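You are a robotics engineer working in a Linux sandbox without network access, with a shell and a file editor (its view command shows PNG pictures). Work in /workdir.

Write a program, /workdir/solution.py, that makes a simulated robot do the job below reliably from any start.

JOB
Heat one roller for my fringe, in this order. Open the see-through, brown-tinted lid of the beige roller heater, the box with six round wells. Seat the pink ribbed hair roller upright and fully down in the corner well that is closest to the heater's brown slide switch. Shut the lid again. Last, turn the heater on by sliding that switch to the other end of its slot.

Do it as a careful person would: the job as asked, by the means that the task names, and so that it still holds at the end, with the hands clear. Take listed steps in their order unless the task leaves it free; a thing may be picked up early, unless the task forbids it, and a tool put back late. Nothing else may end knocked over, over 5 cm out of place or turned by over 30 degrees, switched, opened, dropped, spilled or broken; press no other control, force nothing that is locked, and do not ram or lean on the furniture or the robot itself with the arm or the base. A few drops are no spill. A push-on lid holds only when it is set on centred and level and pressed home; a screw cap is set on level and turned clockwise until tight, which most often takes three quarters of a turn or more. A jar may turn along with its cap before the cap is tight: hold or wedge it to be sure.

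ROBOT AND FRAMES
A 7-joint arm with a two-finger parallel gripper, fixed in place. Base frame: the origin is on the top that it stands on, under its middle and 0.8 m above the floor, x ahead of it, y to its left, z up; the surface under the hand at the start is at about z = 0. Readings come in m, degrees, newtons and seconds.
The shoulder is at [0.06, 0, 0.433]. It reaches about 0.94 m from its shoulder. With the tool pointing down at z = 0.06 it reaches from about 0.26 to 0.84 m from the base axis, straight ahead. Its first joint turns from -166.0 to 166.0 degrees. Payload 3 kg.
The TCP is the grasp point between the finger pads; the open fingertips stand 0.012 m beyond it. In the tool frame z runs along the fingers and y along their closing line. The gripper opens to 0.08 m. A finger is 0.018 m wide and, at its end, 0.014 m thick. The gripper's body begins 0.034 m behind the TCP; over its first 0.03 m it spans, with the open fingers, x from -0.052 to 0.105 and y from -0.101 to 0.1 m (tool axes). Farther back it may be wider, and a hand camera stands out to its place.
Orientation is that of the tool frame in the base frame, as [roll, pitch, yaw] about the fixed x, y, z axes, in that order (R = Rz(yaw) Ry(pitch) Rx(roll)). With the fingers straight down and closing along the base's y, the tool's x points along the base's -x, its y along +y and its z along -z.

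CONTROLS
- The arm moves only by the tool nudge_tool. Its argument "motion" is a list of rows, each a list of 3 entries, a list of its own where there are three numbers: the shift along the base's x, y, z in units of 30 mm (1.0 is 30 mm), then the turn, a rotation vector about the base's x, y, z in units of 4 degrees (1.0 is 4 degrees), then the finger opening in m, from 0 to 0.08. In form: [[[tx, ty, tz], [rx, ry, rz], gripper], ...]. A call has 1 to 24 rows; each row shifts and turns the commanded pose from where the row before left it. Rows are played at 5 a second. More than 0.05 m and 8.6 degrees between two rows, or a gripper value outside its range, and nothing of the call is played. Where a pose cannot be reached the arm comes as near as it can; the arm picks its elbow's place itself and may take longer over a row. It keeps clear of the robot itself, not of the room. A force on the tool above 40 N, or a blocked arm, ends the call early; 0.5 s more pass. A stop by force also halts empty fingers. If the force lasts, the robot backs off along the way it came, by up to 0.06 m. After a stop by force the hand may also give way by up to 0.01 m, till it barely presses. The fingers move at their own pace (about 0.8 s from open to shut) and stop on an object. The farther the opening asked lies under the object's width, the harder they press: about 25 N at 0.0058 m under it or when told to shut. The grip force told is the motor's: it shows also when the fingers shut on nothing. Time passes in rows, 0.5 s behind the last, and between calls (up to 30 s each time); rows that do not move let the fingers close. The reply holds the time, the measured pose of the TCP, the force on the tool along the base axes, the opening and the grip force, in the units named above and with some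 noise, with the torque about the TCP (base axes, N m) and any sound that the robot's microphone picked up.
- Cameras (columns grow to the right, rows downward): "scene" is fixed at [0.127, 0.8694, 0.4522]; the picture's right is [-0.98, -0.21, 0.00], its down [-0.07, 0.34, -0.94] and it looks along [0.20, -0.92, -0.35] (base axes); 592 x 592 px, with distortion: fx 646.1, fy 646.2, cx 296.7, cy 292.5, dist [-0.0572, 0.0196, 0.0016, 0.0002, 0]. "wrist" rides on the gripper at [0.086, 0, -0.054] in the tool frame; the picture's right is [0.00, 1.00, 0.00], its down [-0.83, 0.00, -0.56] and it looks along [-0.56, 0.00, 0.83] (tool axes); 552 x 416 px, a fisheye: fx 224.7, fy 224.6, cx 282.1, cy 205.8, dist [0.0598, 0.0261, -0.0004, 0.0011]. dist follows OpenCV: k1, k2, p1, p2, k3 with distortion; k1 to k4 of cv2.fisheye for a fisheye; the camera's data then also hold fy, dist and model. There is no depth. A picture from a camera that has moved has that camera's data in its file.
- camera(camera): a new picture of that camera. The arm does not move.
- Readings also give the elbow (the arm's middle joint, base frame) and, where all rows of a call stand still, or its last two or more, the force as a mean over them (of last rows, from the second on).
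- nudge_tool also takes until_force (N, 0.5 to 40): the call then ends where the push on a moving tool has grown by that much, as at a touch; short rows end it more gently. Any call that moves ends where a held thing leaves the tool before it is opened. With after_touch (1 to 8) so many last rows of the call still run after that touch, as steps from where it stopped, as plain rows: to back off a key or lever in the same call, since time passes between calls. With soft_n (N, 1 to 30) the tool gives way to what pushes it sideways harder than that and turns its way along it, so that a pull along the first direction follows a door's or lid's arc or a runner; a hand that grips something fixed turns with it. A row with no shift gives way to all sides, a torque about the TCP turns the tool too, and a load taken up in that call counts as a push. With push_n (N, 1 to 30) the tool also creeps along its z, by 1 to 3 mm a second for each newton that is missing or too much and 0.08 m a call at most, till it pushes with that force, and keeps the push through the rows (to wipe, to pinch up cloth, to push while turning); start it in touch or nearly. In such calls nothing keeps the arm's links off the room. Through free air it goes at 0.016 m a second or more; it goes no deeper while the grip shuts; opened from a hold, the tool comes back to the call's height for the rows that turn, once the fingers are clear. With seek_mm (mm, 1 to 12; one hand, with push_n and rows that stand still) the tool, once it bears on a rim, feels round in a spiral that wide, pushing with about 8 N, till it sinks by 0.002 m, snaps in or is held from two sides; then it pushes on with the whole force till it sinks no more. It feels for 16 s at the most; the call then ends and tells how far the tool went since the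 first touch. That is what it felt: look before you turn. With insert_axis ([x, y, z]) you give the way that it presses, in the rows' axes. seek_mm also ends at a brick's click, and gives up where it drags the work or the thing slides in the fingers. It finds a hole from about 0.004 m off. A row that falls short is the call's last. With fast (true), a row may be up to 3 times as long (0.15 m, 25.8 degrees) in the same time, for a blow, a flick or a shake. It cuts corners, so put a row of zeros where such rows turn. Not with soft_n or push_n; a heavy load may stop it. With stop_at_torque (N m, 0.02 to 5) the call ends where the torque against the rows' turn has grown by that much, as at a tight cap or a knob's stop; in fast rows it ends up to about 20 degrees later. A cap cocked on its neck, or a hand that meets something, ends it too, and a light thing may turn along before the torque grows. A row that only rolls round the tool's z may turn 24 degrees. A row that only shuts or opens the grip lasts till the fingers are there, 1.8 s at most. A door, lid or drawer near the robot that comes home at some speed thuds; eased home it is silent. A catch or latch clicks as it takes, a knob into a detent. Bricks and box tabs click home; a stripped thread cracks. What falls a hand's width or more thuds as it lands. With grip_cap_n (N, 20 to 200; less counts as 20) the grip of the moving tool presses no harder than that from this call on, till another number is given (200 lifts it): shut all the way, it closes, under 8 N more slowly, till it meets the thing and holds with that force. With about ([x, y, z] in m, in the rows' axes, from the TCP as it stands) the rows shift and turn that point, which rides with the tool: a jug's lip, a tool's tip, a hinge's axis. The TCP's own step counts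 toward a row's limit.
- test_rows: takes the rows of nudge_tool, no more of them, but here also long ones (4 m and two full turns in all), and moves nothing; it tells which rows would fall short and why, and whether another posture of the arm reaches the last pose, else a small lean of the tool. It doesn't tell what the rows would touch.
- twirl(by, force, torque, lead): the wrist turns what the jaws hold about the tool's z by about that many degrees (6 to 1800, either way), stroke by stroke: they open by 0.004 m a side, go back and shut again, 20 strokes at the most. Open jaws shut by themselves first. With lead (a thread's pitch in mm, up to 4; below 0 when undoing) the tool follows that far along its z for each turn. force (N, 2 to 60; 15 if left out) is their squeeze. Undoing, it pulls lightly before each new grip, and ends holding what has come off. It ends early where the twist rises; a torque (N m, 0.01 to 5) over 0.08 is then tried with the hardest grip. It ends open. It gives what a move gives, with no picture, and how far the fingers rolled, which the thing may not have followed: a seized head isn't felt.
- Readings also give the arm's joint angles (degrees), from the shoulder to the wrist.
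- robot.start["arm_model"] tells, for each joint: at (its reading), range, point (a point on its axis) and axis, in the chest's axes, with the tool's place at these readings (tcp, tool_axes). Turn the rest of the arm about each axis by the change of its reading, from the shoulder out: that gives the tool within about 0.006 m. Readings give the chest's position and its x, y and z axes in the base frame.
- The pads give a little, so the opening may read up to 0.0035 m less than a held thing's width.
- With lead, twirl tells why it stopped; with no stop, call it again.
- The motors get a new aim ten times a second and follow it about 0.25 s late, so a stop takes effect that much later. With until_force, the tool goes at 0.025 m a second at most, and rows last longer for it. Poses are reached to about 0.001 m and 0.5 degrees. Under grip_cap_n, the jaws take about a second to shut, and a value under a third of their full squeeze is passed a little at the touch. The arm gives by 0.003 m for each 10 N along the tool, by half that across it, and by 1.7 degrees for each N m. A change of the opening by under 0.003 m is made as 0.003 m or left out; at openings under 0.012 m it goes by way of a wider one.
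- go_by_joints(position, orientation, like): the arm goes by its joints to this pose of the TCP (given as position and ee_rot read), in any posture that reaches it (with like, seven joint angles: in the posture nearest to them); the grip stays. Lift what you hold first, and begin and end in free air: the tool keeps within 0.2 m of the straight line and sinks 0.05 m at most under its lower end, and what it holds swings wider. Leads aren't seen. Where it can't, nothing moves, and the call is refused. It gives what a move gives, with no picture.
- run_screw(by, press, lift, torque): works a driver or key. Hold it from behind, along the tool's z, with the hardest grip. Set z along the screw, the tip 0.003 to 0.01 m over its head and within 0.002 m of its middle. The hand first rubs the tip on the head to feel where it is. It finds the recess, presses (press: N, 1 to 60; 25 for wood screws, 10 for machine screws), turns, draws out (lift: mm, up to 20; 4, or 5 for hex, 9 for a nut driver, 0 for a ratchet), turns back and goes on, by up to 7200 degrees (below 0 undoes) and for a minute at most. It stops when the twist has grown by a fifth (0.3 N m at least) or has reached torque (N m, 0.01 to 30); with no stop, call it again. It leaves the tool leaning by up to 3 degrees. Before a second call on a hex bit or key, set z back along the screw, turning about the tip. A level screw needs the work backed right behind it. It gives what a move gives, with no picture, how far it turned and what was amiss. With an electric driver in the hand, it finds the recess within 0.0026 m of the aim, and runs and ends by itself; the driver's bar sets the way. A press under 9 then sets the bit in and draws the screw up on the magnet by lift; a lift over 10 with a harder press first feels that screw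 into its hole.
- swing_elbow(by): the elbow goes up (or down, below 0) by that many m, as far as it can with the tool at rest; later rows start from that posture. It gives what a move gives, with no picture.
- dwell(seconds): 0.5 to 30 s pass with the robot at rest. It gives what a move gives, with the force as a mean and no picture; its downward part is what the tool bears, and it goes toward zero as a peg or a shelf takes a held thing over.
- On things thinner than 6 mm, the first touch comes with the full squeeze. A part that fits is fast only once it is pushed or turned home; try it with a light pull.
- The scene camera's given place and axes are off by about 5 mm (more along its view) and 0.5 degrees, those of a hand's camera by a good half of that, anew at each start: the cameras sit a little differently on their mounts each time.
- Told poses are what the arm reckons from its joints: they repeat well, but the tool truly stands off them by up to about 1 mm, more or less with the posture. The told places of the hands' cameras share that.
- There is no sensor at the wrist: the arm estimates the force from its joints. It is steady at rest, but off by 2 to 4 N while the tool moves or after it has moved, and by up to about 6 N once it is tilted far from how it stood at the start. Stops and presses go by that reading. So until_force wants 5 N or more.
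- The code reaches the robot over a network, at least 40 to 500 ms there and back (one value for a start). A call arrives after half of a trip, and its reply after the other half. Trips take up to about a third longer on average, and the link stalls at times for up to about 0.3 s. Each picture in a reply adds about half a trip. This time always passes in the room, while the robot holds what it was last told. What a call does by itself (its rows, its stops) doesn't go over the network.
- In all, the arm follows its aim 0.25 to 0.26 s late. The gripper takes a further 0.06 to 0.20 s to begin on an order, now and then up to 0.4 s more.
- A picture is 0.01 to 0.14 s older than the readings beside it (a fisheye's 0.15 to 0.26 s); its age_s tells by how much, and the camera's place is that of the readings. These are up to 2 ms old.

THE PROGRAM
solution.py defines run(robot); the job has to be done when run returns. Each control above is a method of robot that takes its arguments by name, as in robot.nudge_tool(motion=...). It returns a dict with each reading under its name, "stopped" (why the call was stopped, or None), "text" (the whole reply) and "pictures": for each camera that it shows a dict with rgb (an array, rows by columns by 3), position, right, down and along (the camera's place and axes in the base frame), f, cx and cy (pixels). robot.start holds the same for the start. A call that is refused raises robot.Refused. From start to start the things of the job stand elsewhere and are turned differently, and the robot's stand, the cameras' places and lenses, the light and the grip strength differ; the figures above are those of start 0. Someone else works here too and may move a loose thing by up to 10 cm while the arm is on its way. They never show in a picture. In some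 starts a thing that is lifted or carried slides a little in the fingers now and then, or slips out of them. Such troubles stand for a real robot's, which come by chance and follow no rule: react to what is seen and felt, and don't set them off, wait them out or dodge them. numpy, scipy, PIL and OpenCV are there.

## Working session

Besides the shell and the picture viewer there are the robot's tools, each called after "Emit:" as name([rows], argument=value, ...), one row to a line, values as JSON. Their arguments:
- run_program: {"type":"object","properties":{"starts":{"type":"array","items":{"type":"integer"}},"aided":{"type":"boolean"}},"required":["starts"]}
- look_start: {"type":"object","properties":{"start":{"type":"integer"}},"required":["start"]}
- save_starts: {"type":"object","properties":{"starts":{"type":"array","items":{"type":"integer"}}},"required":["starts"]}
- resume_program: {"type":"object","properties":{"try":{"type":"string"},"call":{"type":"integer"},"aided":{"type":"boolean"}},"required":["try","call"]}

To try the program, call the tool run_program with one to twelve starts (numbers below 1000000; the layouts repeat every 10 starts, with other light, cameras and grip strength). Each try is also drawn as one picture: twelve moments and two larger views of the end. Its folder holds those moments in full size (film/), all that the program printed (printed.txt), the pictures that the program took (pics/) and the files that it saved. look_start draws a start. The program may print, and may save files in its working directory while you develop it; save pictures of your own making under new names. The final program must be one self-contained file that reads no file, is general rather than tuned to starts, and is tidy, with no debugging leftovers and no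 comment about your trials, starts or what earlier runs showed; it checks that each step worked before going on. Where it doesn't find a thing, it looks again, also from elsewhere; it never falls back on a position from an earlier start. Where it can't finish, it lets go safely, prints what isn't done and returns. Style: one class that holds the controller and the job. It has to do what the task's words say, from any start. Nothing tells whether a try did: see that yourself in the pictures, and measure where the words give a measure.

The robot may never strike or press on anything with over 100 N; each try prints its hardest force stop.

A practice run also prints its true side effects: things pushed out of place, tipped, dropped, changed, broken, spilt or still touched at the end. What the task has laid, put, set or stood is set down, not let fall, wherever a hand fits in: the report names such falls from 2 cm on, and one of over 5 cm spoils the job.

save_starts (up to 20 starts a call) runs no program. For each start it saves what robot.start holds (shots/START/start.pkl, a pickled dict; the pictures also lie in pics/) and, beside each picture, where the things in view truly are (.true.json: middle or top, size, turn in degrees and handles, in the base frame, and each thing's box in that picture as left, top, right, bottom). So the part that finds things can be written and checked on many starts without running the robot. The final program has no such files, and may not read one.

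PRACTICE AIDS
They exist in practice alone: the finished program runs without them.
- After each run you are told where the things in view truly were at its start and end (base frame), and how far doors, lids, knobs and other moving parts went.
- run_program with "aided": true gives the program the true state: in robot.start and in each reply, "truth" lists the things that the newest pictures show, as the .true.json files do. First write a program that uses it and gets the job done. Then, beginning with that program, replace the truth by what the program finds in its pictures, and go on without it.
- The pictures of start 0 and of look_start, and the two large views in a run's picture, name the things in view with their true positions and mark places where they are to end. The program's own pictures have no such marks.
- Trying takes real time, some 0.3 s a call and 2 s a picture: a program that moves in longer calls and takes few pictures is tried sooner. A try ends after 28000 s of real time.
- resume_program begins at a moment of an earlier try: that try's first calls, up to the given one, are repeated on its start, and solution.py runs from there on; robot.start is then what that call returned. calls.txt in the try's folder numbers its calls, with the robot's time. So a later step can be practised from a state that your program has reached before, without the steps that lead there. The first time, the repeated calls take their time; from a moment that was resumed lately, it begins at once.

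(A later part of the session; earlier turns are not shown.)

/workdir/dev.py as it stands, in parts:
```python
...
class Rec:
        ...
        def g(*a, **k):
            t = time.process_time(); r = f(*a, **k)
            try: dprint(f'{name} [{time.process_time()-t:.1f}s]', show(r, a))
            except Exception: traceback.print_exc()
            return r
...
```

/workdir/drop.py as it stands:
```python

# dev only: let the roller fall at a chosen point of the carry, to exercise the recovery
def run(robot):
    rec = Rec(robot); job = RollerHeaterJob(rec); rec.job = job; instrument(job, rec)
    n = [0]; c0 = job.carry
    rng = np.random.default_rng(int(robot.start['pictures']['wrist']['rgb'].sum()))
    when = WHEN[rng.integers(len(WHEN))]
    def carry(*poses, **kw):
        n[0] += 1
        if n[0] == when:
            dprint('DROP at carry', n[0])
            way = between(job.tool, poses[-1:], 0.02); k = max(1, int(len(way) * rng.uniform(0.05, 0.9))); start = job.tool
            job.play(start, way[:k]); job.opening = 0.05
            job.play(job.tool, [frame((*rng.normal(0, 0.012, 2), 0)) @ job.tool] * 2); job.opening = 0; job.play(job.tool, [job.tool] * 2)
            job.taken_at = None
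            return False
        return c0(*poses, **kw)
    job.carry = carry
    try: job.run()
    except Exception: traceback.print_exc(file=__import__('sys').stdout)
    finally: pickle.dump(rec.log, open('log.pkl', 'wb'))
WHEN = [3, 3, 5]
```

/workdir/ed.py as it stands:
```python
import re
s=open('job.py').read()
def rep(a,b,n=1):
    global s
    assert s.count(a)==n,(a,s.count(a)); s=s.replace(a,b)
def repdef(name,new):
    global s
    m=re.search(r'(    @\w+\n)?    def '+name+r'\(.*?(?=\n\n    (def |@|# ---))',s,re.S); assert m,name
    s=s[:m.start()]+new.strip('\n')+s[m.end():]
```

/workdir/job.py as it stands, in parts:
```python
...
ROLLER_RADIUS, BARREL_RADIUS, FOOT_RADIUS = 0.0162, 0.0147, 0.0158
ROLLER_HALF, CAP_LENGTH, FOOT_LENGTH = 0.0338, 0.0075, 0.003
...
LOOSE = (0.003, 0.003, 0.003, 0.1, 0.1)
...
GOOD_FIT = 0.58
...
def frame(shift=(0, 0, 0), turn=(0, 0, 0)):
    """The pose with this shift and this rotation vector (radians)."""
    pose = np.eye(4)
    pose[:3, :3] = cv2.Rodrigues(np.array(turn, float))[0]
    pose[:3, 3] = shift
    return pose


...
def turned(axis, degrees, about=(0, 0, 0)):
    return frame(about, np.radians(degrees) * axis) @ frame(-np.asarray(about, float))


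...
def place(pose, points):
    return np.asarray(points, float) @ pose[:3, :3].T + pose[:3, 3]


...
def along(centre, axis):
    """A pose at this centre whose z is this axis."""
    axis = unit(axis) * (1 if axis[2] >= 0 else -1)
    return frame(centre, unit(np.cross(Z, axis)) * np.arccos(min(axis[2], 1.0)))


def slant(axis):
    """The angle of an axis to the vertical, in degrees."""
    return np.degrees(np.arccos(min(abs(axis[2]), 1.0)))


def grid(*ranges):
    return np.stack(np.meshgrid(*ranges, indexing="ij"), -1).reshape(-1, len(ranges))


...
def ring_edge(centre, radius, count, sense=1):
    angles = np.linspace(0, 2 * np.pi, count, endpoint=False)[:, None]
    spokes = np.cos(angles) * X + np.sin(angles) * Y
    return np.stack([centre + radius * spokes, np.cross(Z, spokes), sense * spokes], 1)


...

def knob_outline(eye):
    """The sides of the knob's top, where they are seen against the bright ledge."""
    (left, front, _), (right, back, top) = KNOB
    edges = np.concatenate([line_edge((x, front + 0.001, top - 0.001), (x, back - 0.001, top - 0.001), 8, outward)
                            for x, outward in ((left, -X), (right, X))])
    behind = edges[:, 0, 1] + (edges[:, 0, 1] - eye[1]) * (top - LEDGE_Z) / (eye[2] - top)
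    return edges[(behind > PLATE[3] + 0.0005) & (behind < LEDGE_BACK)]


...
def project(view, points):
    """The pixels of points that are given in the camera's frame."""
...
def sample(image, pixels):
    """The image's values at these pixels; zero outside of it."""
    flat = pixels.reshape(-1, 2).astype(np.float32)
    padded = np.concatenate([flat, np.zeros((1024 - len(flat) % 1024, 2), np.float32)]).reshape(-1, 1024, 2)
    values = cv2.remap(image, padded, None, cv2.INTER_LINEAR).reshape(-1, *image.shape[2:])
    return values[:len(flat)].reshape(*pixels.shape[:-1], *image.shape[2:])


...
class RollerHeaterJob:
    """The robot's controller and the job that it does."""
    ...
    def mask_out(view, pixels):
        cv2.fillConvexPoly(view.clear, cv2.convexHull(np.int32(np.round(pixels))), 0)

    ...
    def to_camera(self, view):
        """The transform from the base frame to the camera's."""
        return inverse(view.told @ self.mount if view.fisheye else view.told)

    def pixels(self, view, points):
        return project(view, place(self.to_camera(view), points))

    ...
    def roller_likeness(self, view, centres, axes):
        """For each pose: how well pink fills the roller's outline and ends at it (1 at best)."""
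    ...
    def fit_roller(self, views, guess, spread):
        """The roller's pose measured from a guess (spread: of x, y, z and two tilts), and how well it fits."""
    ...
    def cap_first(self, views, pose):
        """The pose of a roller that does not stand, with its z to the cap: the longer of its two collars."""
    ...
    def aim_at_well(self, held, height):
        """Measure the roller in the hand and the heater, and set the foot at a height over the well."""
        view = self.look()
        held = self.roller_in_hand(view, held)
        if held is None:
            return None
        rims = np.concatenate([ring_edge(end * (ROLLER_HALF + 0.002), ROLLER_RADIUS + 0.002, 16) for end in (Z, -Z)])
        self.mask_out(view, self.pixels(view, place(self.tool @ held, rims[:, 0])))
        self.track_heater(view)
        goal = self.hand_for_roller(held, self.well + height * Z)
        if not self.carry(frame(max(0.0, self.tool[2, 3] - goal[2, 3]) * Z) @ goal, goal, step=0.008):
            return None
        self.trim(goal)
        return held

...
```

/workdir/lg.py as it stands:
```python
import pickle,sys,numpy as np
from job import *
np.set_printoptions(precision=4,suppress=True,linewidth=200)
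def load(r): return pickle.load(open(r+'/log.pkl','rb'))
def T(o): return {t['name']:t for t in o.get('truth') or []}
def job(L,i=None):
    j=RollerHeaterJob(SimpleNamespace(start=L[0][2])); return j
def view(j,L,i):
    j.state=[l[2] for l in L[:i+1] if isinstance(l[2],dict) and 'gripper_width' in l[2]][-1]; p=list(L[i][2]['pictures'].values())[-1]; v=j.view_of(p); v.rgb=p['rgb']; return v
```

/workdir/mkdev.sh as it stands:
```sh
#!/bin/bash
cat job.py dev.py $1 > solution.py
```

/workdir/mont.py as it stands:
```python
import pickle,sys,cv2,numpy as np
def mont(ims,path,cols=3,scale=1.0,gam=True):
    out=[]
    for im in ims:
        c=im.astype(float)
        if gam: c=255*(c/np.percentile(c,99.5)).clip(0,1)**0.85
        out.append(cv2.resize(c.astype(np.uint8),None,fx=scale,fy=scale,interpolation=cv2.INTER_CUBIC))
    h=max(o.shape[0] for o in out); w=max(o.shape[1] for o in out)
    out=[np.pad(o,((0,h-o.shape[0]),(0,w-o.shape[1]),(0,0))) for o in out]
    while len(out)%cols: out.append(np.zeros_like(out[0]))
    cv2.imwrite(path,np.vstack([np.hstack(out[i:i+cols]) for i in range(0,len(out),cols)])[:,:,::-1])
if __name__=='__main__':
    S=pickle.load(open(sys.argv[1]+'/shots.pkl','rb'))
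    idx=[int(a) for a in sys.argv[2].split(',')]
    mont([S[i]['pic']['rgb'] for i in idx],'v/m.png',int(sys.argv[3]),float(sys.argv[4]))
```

```bash
cd /workdir && sed -n '88,111p' runs/019_start42/trace.txt | cut -c1-200; ls runs/019_start42/pics | tr '\n' ' '; cat pv.py; cat sim_v11.txt | cut -c1-200
```

```text
  #77 110s [ 0.011  -0.0945  0.1316] F [ 1. -3. -1.] w 0.0326 36 q [ 55  17  -2 158  13   6  85] 100.0 0.0   
  #78 112s [ 0.0207 -0.1035  0.1315] F [-1.  1. -0.] w 0.0498 0 q [ 56  16  -2 159  13   5  86] 100.0 0.0   
  #79 113s [ 0.021  -0.1037  0.1313] F [ 0. -0. -1.] w 0.0 24 q [ 56  16  -2 159  13   5  86] 100.0 0.0   
limber [0.2s] True
can_follow [0.0s] True
  #81 115s [ 0.0217 -0.1035  0.2748] F [ 1. -1. -1.] w 0.08 0 q [ 60 -15  -9 162  -3  33  98] 100.0 0.0   
limber [0.0s] True
  #82 117s [ 0.0206 -0.0139  0.2754] F [ 2. -1. -1.] w 0.08 0 q [ 57 -15 -21 161 -10  33  51] 100.0 0.0   
limber [0.0s] True
  #85 120s [-0.0799 -0.1043  0.2745] F [ 2. -1. -2.] w 0.08 0 q [ 64   2 -13 143   0  36  56] 100.0 0.0   
limber [0.0s] True
  #88 123s [ 0.0183 -0.1024  0.2744] F [ 0. -1. -1.] w 0.08 0 q [ 62 -14 -12 161  -5  33  62] 100.0 0.0   
limber [0.0s] True
  #91 126s [ 0.0217 -0.1844  0.2751] F [ 1.  2. -0.] w 0.08 0 q [ 70 -12  -7 158  -3  33  72] 100.0 0.0   
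fit_roller [0.4s] ('c [0.2611 0.3271 0.0156] ax [ 0.432 -0.636  0.64 ] errH [ 1.3 -1.4 -1.4] tilt 90', 0.65)
fit_roller [0.4s] ('c [0.2611 0.3271 0.0147] ax [-0.417  0.661 -0.624] errH [ 1.3 -1.5 -2.3] tilt 90', 0.73)
locate_roller [1.4s] c [0.2611 0.3271 0.0147] ax [-0.417  0.661 -0.624]
map_heights [0.3s] 
  #94 131s [ 0.0215 -0.1837  0.2752] F [ 2. -2. -2.] w 0.08 0 q [ 44 -12  21 158   8  33  64] 100.0 0.0 {'like': array([ 45., -12.,  20., 159.,   8.,  33.,  64.])}  
limber [0.3s] True
can_follow [0.0s] True
choose_grip [0.3s] (np.float64(166.98762516152834), 0, 0.060399999999999995, np.float64(0.5958644222529871))
  #96 136s [ 0.0145 -0.1373  0.1956] F [ 1. -1.  1.] w 0.06 0 q [ 55   3   2 160   0  18 -66] 100.0 0.0   
  #97 138s [ 0.0145 -0.1374  0.0881] F [ 2. -0.  1.] w 0.06 0 q [ 56  26   0 154  -3   0 -63] 100.0 0.0   
000_scene.json 000_scene.png 000_wrist.json 000_wrist.png 002_scene.json 002_scene.png 004_wrist.json 004_wrist.png 008_wrist.json 008_wrist.png 013_wrist.json 013_wrist.png 017_wrist.json 017_wrist.png 025_wrist.json 025_wrist.png 052_wrist.json 052_wrist.png 061_wrist.json 061_wrist.png 069_wrist.json 069_wrist.png 072_wrist.json 072_wrist.png 076_wrist.json 076_wrist.png 081_wrist.json 081_wrist.png 088_wrist.json 088_wrist.png 103_wrist.json 103_wrist.png 106_wrist.json 106_wrist.png 110_wrist.json 110_wrist.png 113_wrist.json 113_wrist.png 121_wrist.json 121_wrist.png 136_wrist.json 136_wrist.png 140_wrist.json 140_wrist.png 143_wrist.json 143_wrist.png 146_wrist.json 146_wrist.png 152_wrist.json 152_wrist.png 175_wrist.json 175_wrist.png 178_wrist.json 178_wrist.png 181_wrist.json 181_wrist.png 184_wrist.json 184_wrist.png 189_wrist.json 189_wrist.png 200_wrist.json 200_wrist.png 209_wrist.json 209_wrist.png 212_wrist.json 212_wrist.png 222_wrist.json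 222_wrist.png 225_wrist.json 225_wrist.png 234_wrist.json 234_wrist.png 256_wrist.json 256_wrist.png 259_wrist.json 259_wrist.png 273_wrist.json 273_wrist.png 276_wrist.json 276_wrist.png import sys,glob,cv2
from mont import mont
F=sorted(glob.glob(sys.argv[1]+'/pics/*.png'))
if len(sys.argv)<3: print(list(enumerate(f.split('/')[-1] for f in F))); sys.exit()
idx=[int(a) for a in sys.argv[2].split(',')]
mont([cv2.imread(F[i])[:,:,::-1] for i in idx],'v/m.png',int(sys.argv[3]),float(sys.argv[4]))
```

```bash
cd /workdir && python pv.py runs/019_start42 14,15,16,17 2 1.0
```

```text
(no output)
```

View /workdir/v/m.png

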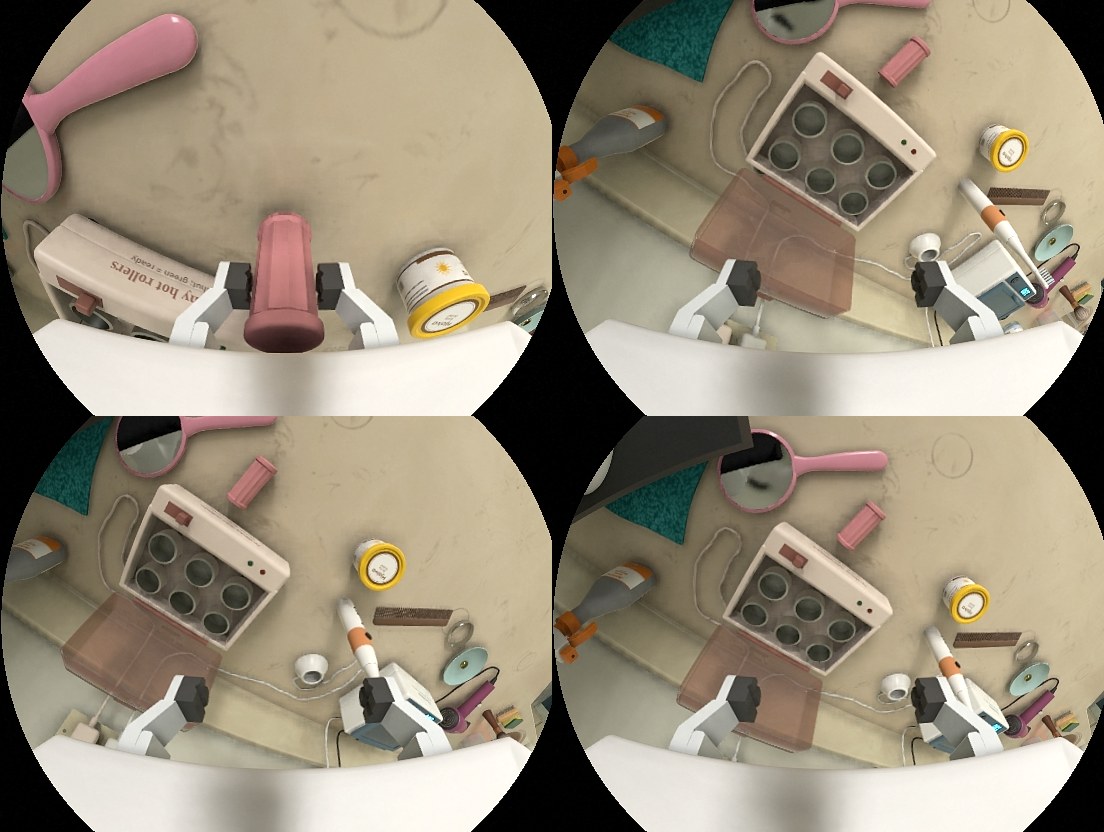

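```bash
cd /workdir && for s in 43 47 52 53; do echo "== $s"; grep -E 'DROP|choose_grip|lay_down|locate_roller|pick_roller|fit_roller|roller_in_hand|left the|heard' runs/019_start$s/trace.txt | sed 's/np.float64//g; s/\([0-9]\.[0-9]\{4\}\)[0-9]*/\1/g' | awk '!(/fit_roller/ && last==$0){print} {last=$0}' | cut -c1-135 | sed -n '3,26p'; done; cat sim_v11.txt | cut -c1-200
```

```text
== 43
locate_roller [1.2s] c [0.3267 0.4477 0.0322] ax [0.002 0.004 1.   ]
choose_grip [0.2s] ((224.9999), 0, 0.0603, (0.0503))
fit_roller [0.1s] ('c [0.3289 0.4478 0.0334] ax [ 0.004 -0.004  1.   ] errH [-1.2  1.5 -1.6] tilt 0', 1.0)
fit_roller [0.1s] ('c [0.3285 0.4473 0.0474] ax [ 0.003 -0.002  1.   ] errH [-0.6  1.6 -1.6] tilt 0', 0.96)
fit_roller [0.1s] ('c [0.319  0.4473 0.033 ] ax [ 0.038 -0.003  0.999] errH [  6.2  -5.2 -16. ] tilt 0', 0.4)
roller_in_hand [0.9s] c [ 0.0004 -0.0001  0.0114] ax [ 0.003 -0.    -1.   ]
pick_roller [1.5s] c [ 0.0004 -0.0001  0.0114] ax [ 0.003 -0.    -1.   ]
DROP at carry 5
fit_roller [0.1s] ('c [0.3227 0.2006 0.0634] ax [-0.128  0.078  0.989] errH [ 70.5  16.1 -64.6] tilt 6', 0.44)
fit_roller [0.3s] ('c [0.358  0.2572 0.0879] ax [ 0.058 -0.105  0.993] errH [ 0.5 -0.8 -1.1] tilt 7', 0.93)
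fit_roller [0.2s] ('c [0.358  0.2573 0.088 ] ax [ 0.06  -0.108  0.992] errH [ 0.5 -0.9 -1. ] tilt 7', 0.99)
locate_roller [1.2s] c [0.358  0.2573 0.088 ] ax [ 0.06  -0.108  0.992]
choose_grip [0.1s] ((1.4210e-14), 0, 0.0603, (0.0))
fit_roller [0.1s] ('c [0.3573 0.2585 0.089 ] ax [ 0.06  -0.115  0.992] errH [ 0.1 -2.3  0. ] tilt 7', 1.0)
fit_roller [0.2s] ('c [0.3569 0.2582 0.0988] ax [ 0.064 -0.093  0.994] errH [ 0.6 -2.3  9.8] tilt 5', 0.42)
fit_roller [0.2s] ('c [0.3574 0.2582 0.0882] ax [ 0.059 -0.077  0.995] errH [ 0.3 -2.  -0.8] tilt 5', 0.95)
roller_in_hand [1.0s] c [-0.0003  0.0004  0.0265] ax [-0.097 -0.015 -0.995]
pick_roller [1.3s] c [-0.0003  0.0004  0.0265] ax [-0.097 -0.015 -0.995]
  #117 204s [-0.0062 -0.0333  0.1462] F [ 0. -1. -2.] w 0.0 15 q [ 47  15  -4 156   6  10  82] 100.0 0.0  {'stopped in row 2': 'the hel
fit_roller [0.3s] ('c [0.3837 0.2193 0.068 ] ax [-0.387  0.922  0.007] errH [-0.7 -1.2 -2. ] tilt 90', 0.99)
fit_roller [0.3s] ('c [0.3837 0.2191 0.0683] ax [ 0.385 -0.923 -0.01 ] errH [-0.6 -1.  -1.7] tilt 90', 0.99)
locate_roller [1.3s] c [0.3837 0.2191 0.0683] ax [ 0.385 -0.923 -0.01 ]
choose_grip [0.2s] ((157.4325), 25, 0.0603, (0.0))
fit_roller [0.1s] ('c [0.3846 0.2177 0.0708] ax [ 0.382 -0.924  0.007] errH [-0.2  0.7  0.8] tilt 90', 0.92)
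== 47
fit_roller [0.2s] ('c [0.335  0.5599 0.033 ] ax [-0.005 -0.003  1.   ] errH [ 0.1 -1.3 -2. ] tilt 0', 0.97)
fit_roller [0.2s] ('c [0.3351 0.5599 0.0329] ax [-0.005 -0.003  1.   ] errH [ 0.1 -1.3 -2.1] tilt 0', 0.97)
locate_roller [0.9s] c [0.3351 0.5599 0.0329] ax [-0.005 -0.003  1.   ]
choose_grip [0.1s] ((-15.0000), 0, 0.0603, (0.0075))
fit_roller [0.1s] ('c [0.3346 0.5608 0.034 ] ax [-0.011  0.008  1.   ] errH [-0.3 -2.3 -1. ] tilt 0', 0.9)
fit_roller [0.1s] ('c [0.3341 0.5606 0.0481] ax [-0.006  0.006  1.   ] errH [-0.5 -1.8 -0.9] tilt 0', 0.85)
roller_in_hand [0.8s] c [-0.0002 -0.0001  0.0114] ax [ 0.003  0.003 -1.   ]
pick_roller [1.2s] c [-0.0002 -0.0001  0.0114] ax [ 0.003  0.003 -1.   ]
  #90 123s [-0.2063 -0.2619  0.1306] F [ 1. -1.  0.] w 0.0 19 q [100  49 -37 106  44  40  97] 100.0 0.0  {'stopped in row 4': 'the held
fit_roller [0.2s] ('c [0.335  0.5586 0.0329] ax [-0.001 -0.003  1.   ] errH [ 0.2 -1.1 -2.1] tilt 0', 0.98)
locate_roller [0.8s] c [0.335  0.5586 0.0329] ax [-0.001 -0.003  1.   ]
choose_grip [0.1s] ((29.9999), 0, 0.0603, (0.0013))
fit_roller [0.1s] ('c [0.3348 0.5584 0.0335] ax [-0.009  0.001  1.   ] errH [ 0.6 -1.2 -1.5] tilt 0', 0.98)
DROP at carry 3
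pick_roller [0.4s] None
fit_roller [0.2s] ('c [0.3381 0.5612 0.033 ] ax [-0.005 -0.004  1.   ] errH [ 0.4 -0.8 -2. ] tilt 0', 0.99)
fit_roller [0.2s] ('c [0.3381 0.5612 0.0331] ax [-0.005 -0.004  1.   ] errH [ 0.4 -0.8 -1.9] tilt 0', 0.99)
locate_roller [1.0s] c [0.3381 0.5612 0.0331] ax [-0.005 -0.004  1.   ]
choose_grip [0.0s] ((29.9999), 0, 0.0603, (0.0719))
fit_roller [0.1s] ('c [0.3374 0.5609 0.0339] ax [-0.008  0.     1.   ] errH [ 1.2 -1.1 -1.1] tilt 0', 0.98)
fit_roller [0.1s] ('c [0.3369 0.5612 0.0475] ax [-0.007  0.006  1.   ] errH [ 0.6 -0.9 -1.5] tilt 0', 0.98)
fit_roller [0.1s] ('c [0.3369 0.5612 0.0475] ax [-0.006  0.006  1.   ] errH [ 0.6 -0.9 -1.5] tilt 0', 0.98)
roller_in_hand [0.9s] c [ 0.0002 -0.0001  0.0125] ax [ 0.002  0.    -1.   ]
pick_roller [1.2s] c [ 0.0002 -0.0001  0.0125] ax [ 0.002  0.    -1.   ]
== 52
locate_roller [1.3s] c [0.2939 0.3826 0.032 ] ax [-0.005  0.002  1.   ]
choose_grip [0.1s] ((29.9999), 0, 0.0603, (0.0))
fit_roller [0.1s] ('c [0.2929 0.3828 0.0334] ax [-0.012  0.005  1.   ] errH [ 1.6 -1.3 -1.6] tilt 0', 0.92)
fit_roller [0.1s] ('c [0.2933 0.3823 0.0477] ax [-0.007  0.004  1.   ] errH [ 1.  -1.4 -2.3] tilt 0', 0.92)
fit_roller [0.1s] ('c [0.2934 0.3823 0.0477] ax [-0.006  0.003  1.   ] errH [ 0.9 -1.4 -2.3] tilt 0', 0.94)
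roller_in_hand [0.8s] c [ 0.0002 -0.0001  0.0115] ax [ 0.009 -0.004 -1.   ]
pick_roller [1.1s] c [ 0.0002 -0.0001  0.0115] ax [ 0.009 -0.004 -1.   ]
DROP at carry 3
fit_roller [0.3s] ('c [0.2826 0.363  0.0323] ax [-0.001  0.001  1.   ] errH [ 0.9 -1.  -2.7] tilt 0', 1.0)
locate_roller [1.3s] c [0.2826 0.363  0.0323] ax [-0.001  0.001  1.   ]
choose_grip [0.2s] ((-2.8421e-14), 0, 0.0603, (0.0))
fit_roller [0.1s] ('c [0.2823 0.3638 0.0332] ax [-0.016  0.022  1.   ] errH [ 0.7 -1.8 -1.8] tilt 0', 0.98)
fit_roller [0.1s] ('c [0.282  0.3637 0.0476] ax [-0.007  0.009  1.   ] errH [ 0.9 -1.9 -2.4] tilt 0', 0.93)
fit_roller [0.1s] ('c [0.2821 0.3637 0.0476] ax [-0.006  0.008  1.   ] errH [ 0.9 -1.9 -2.4] tilt 0', 0.93)
roller_in_hand [0.9s] c [-0.     -0.0002  0.011 ] ax [ 0.011  0.002 -1.   ]
pick_roller [1.4s] c [-0.     -0.0002  0.011 ] ax [ 0.011  0.002 -1.   ]
  #103 167s [-0.0278 -0.1595  0.1308] F [0. 1. 0.] w 0.0 24 q [ 63  20  -3 149   6  10  99] 100.0 0.0  {'stopped in row 4': 'the held t
fit_roller [0.2s] ('c [0.2832 0.3631 0.0319] ax [-0.003  0.004  1.   ] errH [ 0.5 -0.7 -3.1] tilt 0', 0.98)
locate_roller [0.9s] c [0.2832 0.3631 0.0319] ax [-0.003  0.004  1.   ]
choose_grip [0.1s] ((-2.8421e-14), 0, 0.0603, (0.0))
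fit_roller [0.1s] ('c [0.2827 0.3642 0.0331] ax [-0.014  0.01   1.   ] errH [ 0.1 -1.7 -1.9] tilt 0', 0.94)
fit_roller [0.1s] ('c [0.2823 0.3648 0.0474] ax [-0.012  0.006  1.   ] errH [ 0.7 -1.8 -1.6] tilt 0', 0.94)
roller_in_hand [0.7s] c [ 0.0005 -0.      0.0115] ax [ 0.015 -0.001 -1.   ]
pick_roller [1.1s] c [ 0.0005 -0.      0.0115] ax [ 0.015 -0.001 -1.   ]
== 53
locate_roller [1.4s] c [0.326  0.4479 0.0326] ax [-0.005 -0.002  1.   ]
choose_grip [0.4s] ((225.0), 0, 0.0603, (0.0283))
fit_roller [0.1s] ('c [0.329  0.4477 0.0337] ax [ 0.007 -0.006  1.   ] errH [-1.2  1.7 -1.3] tilt 0', 0.92)
fit_roller [0.1s] ('c [0.3293 0.447  0.0478] ax [ 0.004 -0.002  1.   ] errH [-0.9  0.9 -2.2] tilt 0', 0.92)
fit_roller [0.1s] ('c [0.3293 0.447  0.0478] ax [ 0.005 -0.002  1.   ] errH [-0.9  0.9 -2.2] tilt 0', 0.9)
roller_in_hand [0.8s] c [ 0.0002 -0.0002  0.0116] ax [ 0.008  0.005 -1.   ]
pick_roller [1.6s] c [ 0.0002 -0.0002  0.0116] ax [ 0.008  0.005 -1.   ]
DROP at carry 5
fit_roller [0.2s] ('c [0.2721 0.3952 0.0137] ax [-0.076  0.997  0.03 ] errH [-0.2 -1.5 -3.3] tilt 90', 0.93)
fit_roller [0.2s] ('c [0.2721 0.395  0.0137] ax [ 0.08  -0.996 -0.035] errH [-0.  -1.4 -3.3] tilt 90', 0.94)
locate_roller [0.9s] c [0.2721 0.395  0.0137] ax [ 0.08  -0.996 -0.035]
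fit_roller [0.3s] ('c [0.2715 0.3946 0.0153] ax [-0.075  0.997  0.032] errH [ 0.6 -1.5 -1.7] tilt 90', 0.93)
fit_roller [0.2s] ('c [0.2716 0.3945 0.0155] ax [ 0.08  -0.996 -0.033] errH [ 0.6 -1.3 -1.5] tilt 90', 0.93)
locate_roller [1.1s] c [0.2716 0.3945 0.0155] ax [ 0.08  -0.996 -0.033]
choose_grip [0.1s] ((139.5724), 0, 0.0603, (0.0001))
fit_roller [0.1s] ('c [0.2726 0.3924 0.0165] ax [ 0.073 -0.997  0.014] errH [ 1.4  0.8 -0.5] tilt 90', 0.97)
pick_roller [0.4s] c [-0.0001 -0.0001  0.0042] ax [ 1.     0.004 -0.016]
  #118 188s [-0.0402 -0.189   0.0941] F [ 0. -1. -2.] w 0.0 13 q [ 62  29   0 144   0   8 -33] 100.0 0.0  {'stopped in row 4': 'the hel
lay_down [1.4s] [-0.03 -0.21]
fit_roller [0.4s] ('c [0.2002 0.3883 0.0146] ax [-0.084  0.997 -0.002] errH [-0.3 -1.4 -2.4] tilt 90', 0.91)
fit_roller [0.3s] ('c [0.2003 0.3882 0.0147] ax [ 0.092 -0.996 -0.001] errH [-0.3 -1.3 -2.3] tilt 90', 0.9)
locate_roller [1.4s] c [0.2003 0.3882 0.0147] ax [ 0.092 -0.996 -0.001]
choose_grip [0.2s] ((140.2774), 0, 0.0603, (0.0014))
fit_roller [0.1s] ('c [0.2012 0.3859 0.0167] ax [ 0.087 -0.996  0.016] errH [ 0.6  0.9 -0.3] tilt 90', 0.97)
```

```bash
cd /workdir && cat > p6.py <<'E'
exec(open('ed.py').read())
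repdef('locate_roller','''
    def match_roller(self, views, centres):
        """The roller's pose about these centres and how well it fits.

        Seen from one side, a slanting roller looks much like a level one, so the best guess
        that stands or lies level is measured along with the best of all.
        """
        rings = [np.cos(tilt) * Z + ring_edge(0, np.sin(tilt), count)[:, 0]
                 for tilt, count in zip(np.radians((22, 45, 68, 90)), (8, 12, 18, 24))]
        axes = np.concatenate([[Z], *rings[:-1], rings[-1][:12]])
        centres, axes = np.repeat(centres, len(axes), 0), np.tile(axes, (len(centres), 1))
        likeness = np.array([np.prod(self.roller_likeness(view, centres, axes), 0) for view in views])
        worth = np.clip(likeness - 0.3, 0, 1).sum(0)
        at_rest = (axes[:, 2] < 0.01) | (axes[:, 2] > 0.99)
        fits = [(None, 0.0)]
        for best in {np.argmax(worth), np.argmax(worth * at_rest)}:
            clear = [view for view, like in zip(views, likeness[:, best]) if like > 0.5]
            if len(clear) > 1:
                pose = self.fit_roller(clear, along(centres[best], axes[best]), LOOSE)[0]
                pose, share = self.fit_roller(clear, self.cap_first(clear, pose), LOOSE)
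                lowest = place(pose, roller_rims(0))[:, 2].min()
                fits.append((pose, share * (lowest > -0.01)))
        return max(fits, key=lambda fitted: fitted[1])

    def locate_roller(self, views, near):
        """The pose of the roller, wherever it stands or lies about a place, from several views."""
        axis = np.arange(-0.35, 0.35, 0.005)
        centres = grid(near[0] + axis, near[1] + axis, np.arange(0.0165, 0.1, 0.0058))
        depths = []
        for view in views:
            points = place(self.to_camera(view), centres)
            core = cv2.distanceTransform(np.uint8((view.pink > 0.27) & (view.clear > 0)), cv2.DIST_L2, 3)
            depths.append(sample(core, project(view, points)) * np.linalg.norm(points, axis=1) / view.focal[0])
        votes = np.clip(np.array(depths) / ROLLER_RADIUS - 0.4, 0, 0.6).sum(0)
        for _ in range(3):
            if votes.max() < 0.5:
                return None
            about = np.flatnonzero(np.linalg.norm(centres - centres[np.argmax(votes)], axis=1) < 0.045)
            pose, share = self.match_roller(views, centres[about[np.argsort(-votes[about])[:250]]])
            if share > GOOD_FIT:
                return pose
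            votes[about] = 0
        return None
''')
rep('''def knob_outline(eye):''','''def roller_rims(gap):
    """Points round both ends of the roller, a gap away from it."""
    return np.concatenate([ring_edge(end * (ROLLER_HALF + gap), ROLLER_RADIUS + gap, 16)[:, 0] for end in (Z, -Z)])


def knob_outline(eye):''')
rep('''        rims = np.concatenate([ring_edge(end * (ROLLER_HALF + 0.002), ROLLER_RADIUS + 0.002, 16) for end in (Z, -Z)])
        self.mask_out(view, self.pixels(view, place(self.tool @ held, rims[:, 0])))
''','''        self.mask_out(view, self.pixels(view, place(self.tool @ held, roller_rims(0.002))))
''')
open('job.py','w').write(s)
E
python p6.py; cat > t22.py <<'E'
"""offline: old vs new locate_roller on every 4-view scan in aided logs"""
import os; os.environ['OMP_NUM_THREADS']=os.environ['OPENBLAS_NUM_THREADS']='1'
from lg import *
import glob,re,job_v11,time
cv2.setNumThreads(1)
def one(d):
    out=[]
    L=load(d); tr=open(d+'/trace.txt').read()
    m=re.search(r'survey \[.*?\] \(array\(\[(.*?)\]\), array\(\[(.*?)\]\)',tr)
    if not m: return out
    mount=frame(*[np.array([float(x) for x in g.split(',')]) for g in m.groups()])
    js=[job_v11.RollerHeaterJob(SimpleNamespace(start=L[0][2])),job(L)]
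    TT={}; run=[]
    for i,(n,k,o) in enumerate(L):
        if not isinstance(o,dict): continue
        TT.update(T(o))
        if 'position' in o: z=o['position'][2]; w=o.get('gripper_width',0)
        if n=='camera' and k['camera']=='wrist':
            run=run+[i] if 0.262<z<0.28 and w>0.07 and TT.get('roller heater lid',{}).get('now',0)>60 else []
            if len(run)==4:
                t=TT['pink hair roller']; c=np.array(TT['hot roller heater']['centre']); res=[]
                for j in js:
                    j.mount=mount; j.heater=frame((*c[:2],0))@turned(Z,-135)
                    V=[view(j,L,a) for a in run]; t0=time.time(); p=j.locate_roller(V,np.mean([v.told[:3,3] for v in V],0))
                    res.append((None if p is None else (round(1000*np.linalg.norm(p[:3,3]-t['centre'])),round(slant(p[:3,2])-min(t['tilt'],180-t['tilt']))),round(time.time()-t0,1)))
                out.append((d[5:],i,t['tilt'],res)); run=[]
    return out
if __name__=='__main__':
    from multiprocessing import Pool
    D=sorted(sum([glob.glob(f'runs/{p}_*') for p in ('012','014','015','017','019')],[]))
    R=sum(Pool(2).map(one,D,1),[])
    for d,i,tilt,res in R:
        if res[0][0]!=res[1][0] or res[1][0] is None or res[1][0][0]>5 or abs(res[1][0][1])>5: print(d,i,tilt,res)
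    print(len(R),np.mean([[r[3][0][1],r[3][1][1]] for r in R],0))
E
cat sim_v11.txt | cut -c1-220; timeout 570 python t22.py
```

```text
012_start25 106 90 [((4, -15), 3.1), ((2, -2), 4.6)]
012_start27 252 90 [((3, -1), 1.9), ((3, -2), 2.7)]
012_start27 617 90 [((3, 0), 0.9), ((3, -1), 1.4)]
012_start27 664 90 [((3, 0), 0.9), ((3, -2), 1.3)]
019_start42 121 90 [((2, -25), 1.0), ((3, -1), 1.4)]
113 [1.8717 2.0832]
```

```bash
cd /workdir && cp job.py job_v12.py; pgrep -af sim.py | head -3; cat sim_v11.txt | cut -c1-220; ./mkdev.sh drop.py; sed -i 's/^WHEN = .*/WHEN = [4, 5, 5, 6]/' solution.py
```

```text
BAD 235 start25 calls 74 swings 8 room 10 pick0@0 fall(-0.31,-0.37,0.00,129) Trouble: the roller is out of the hand's reach. Trouble: the roller is out of the hand's reach. Trou...FAIL 27s
BAD 301 start1 calls 304 swings 36 room 6 pick0@0 fall(-0.18,-0.12,0.00,up) !HIT52 touch !HIT61 touch !HIT69 touch !HIT77 touch !HIT86 touch !HIT94 touch Trouble: the roller could not be seated. Trouble: the roller could
BAD 341 start11 calls 332 swings 43 room 9 pick0@0 fall(0.04,-0.00,0.06,332) pick65@152 fall(-0.13,0.05,0.00,200) !HIT71 touch !HIT81 touch !HIT94 touch !HIT102 touch !HIT124 touch Trouble: the roller could not be seated
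BAD 368 start8 calls 142 swings 14 room 7 pick0@0 fall(0.02,-0.14,0.00,352) touch !HIT60 pick90@172 !HIT61 pick45@30 fall(0.03,-0.25,0.00,133) pick45@133  8s
bad 4 of 200 room pct [2.379 6.025 7.317] sig [0.02  0.028 0.033] swings 15.35 picks [ 0 48 58 73 17  4]
```

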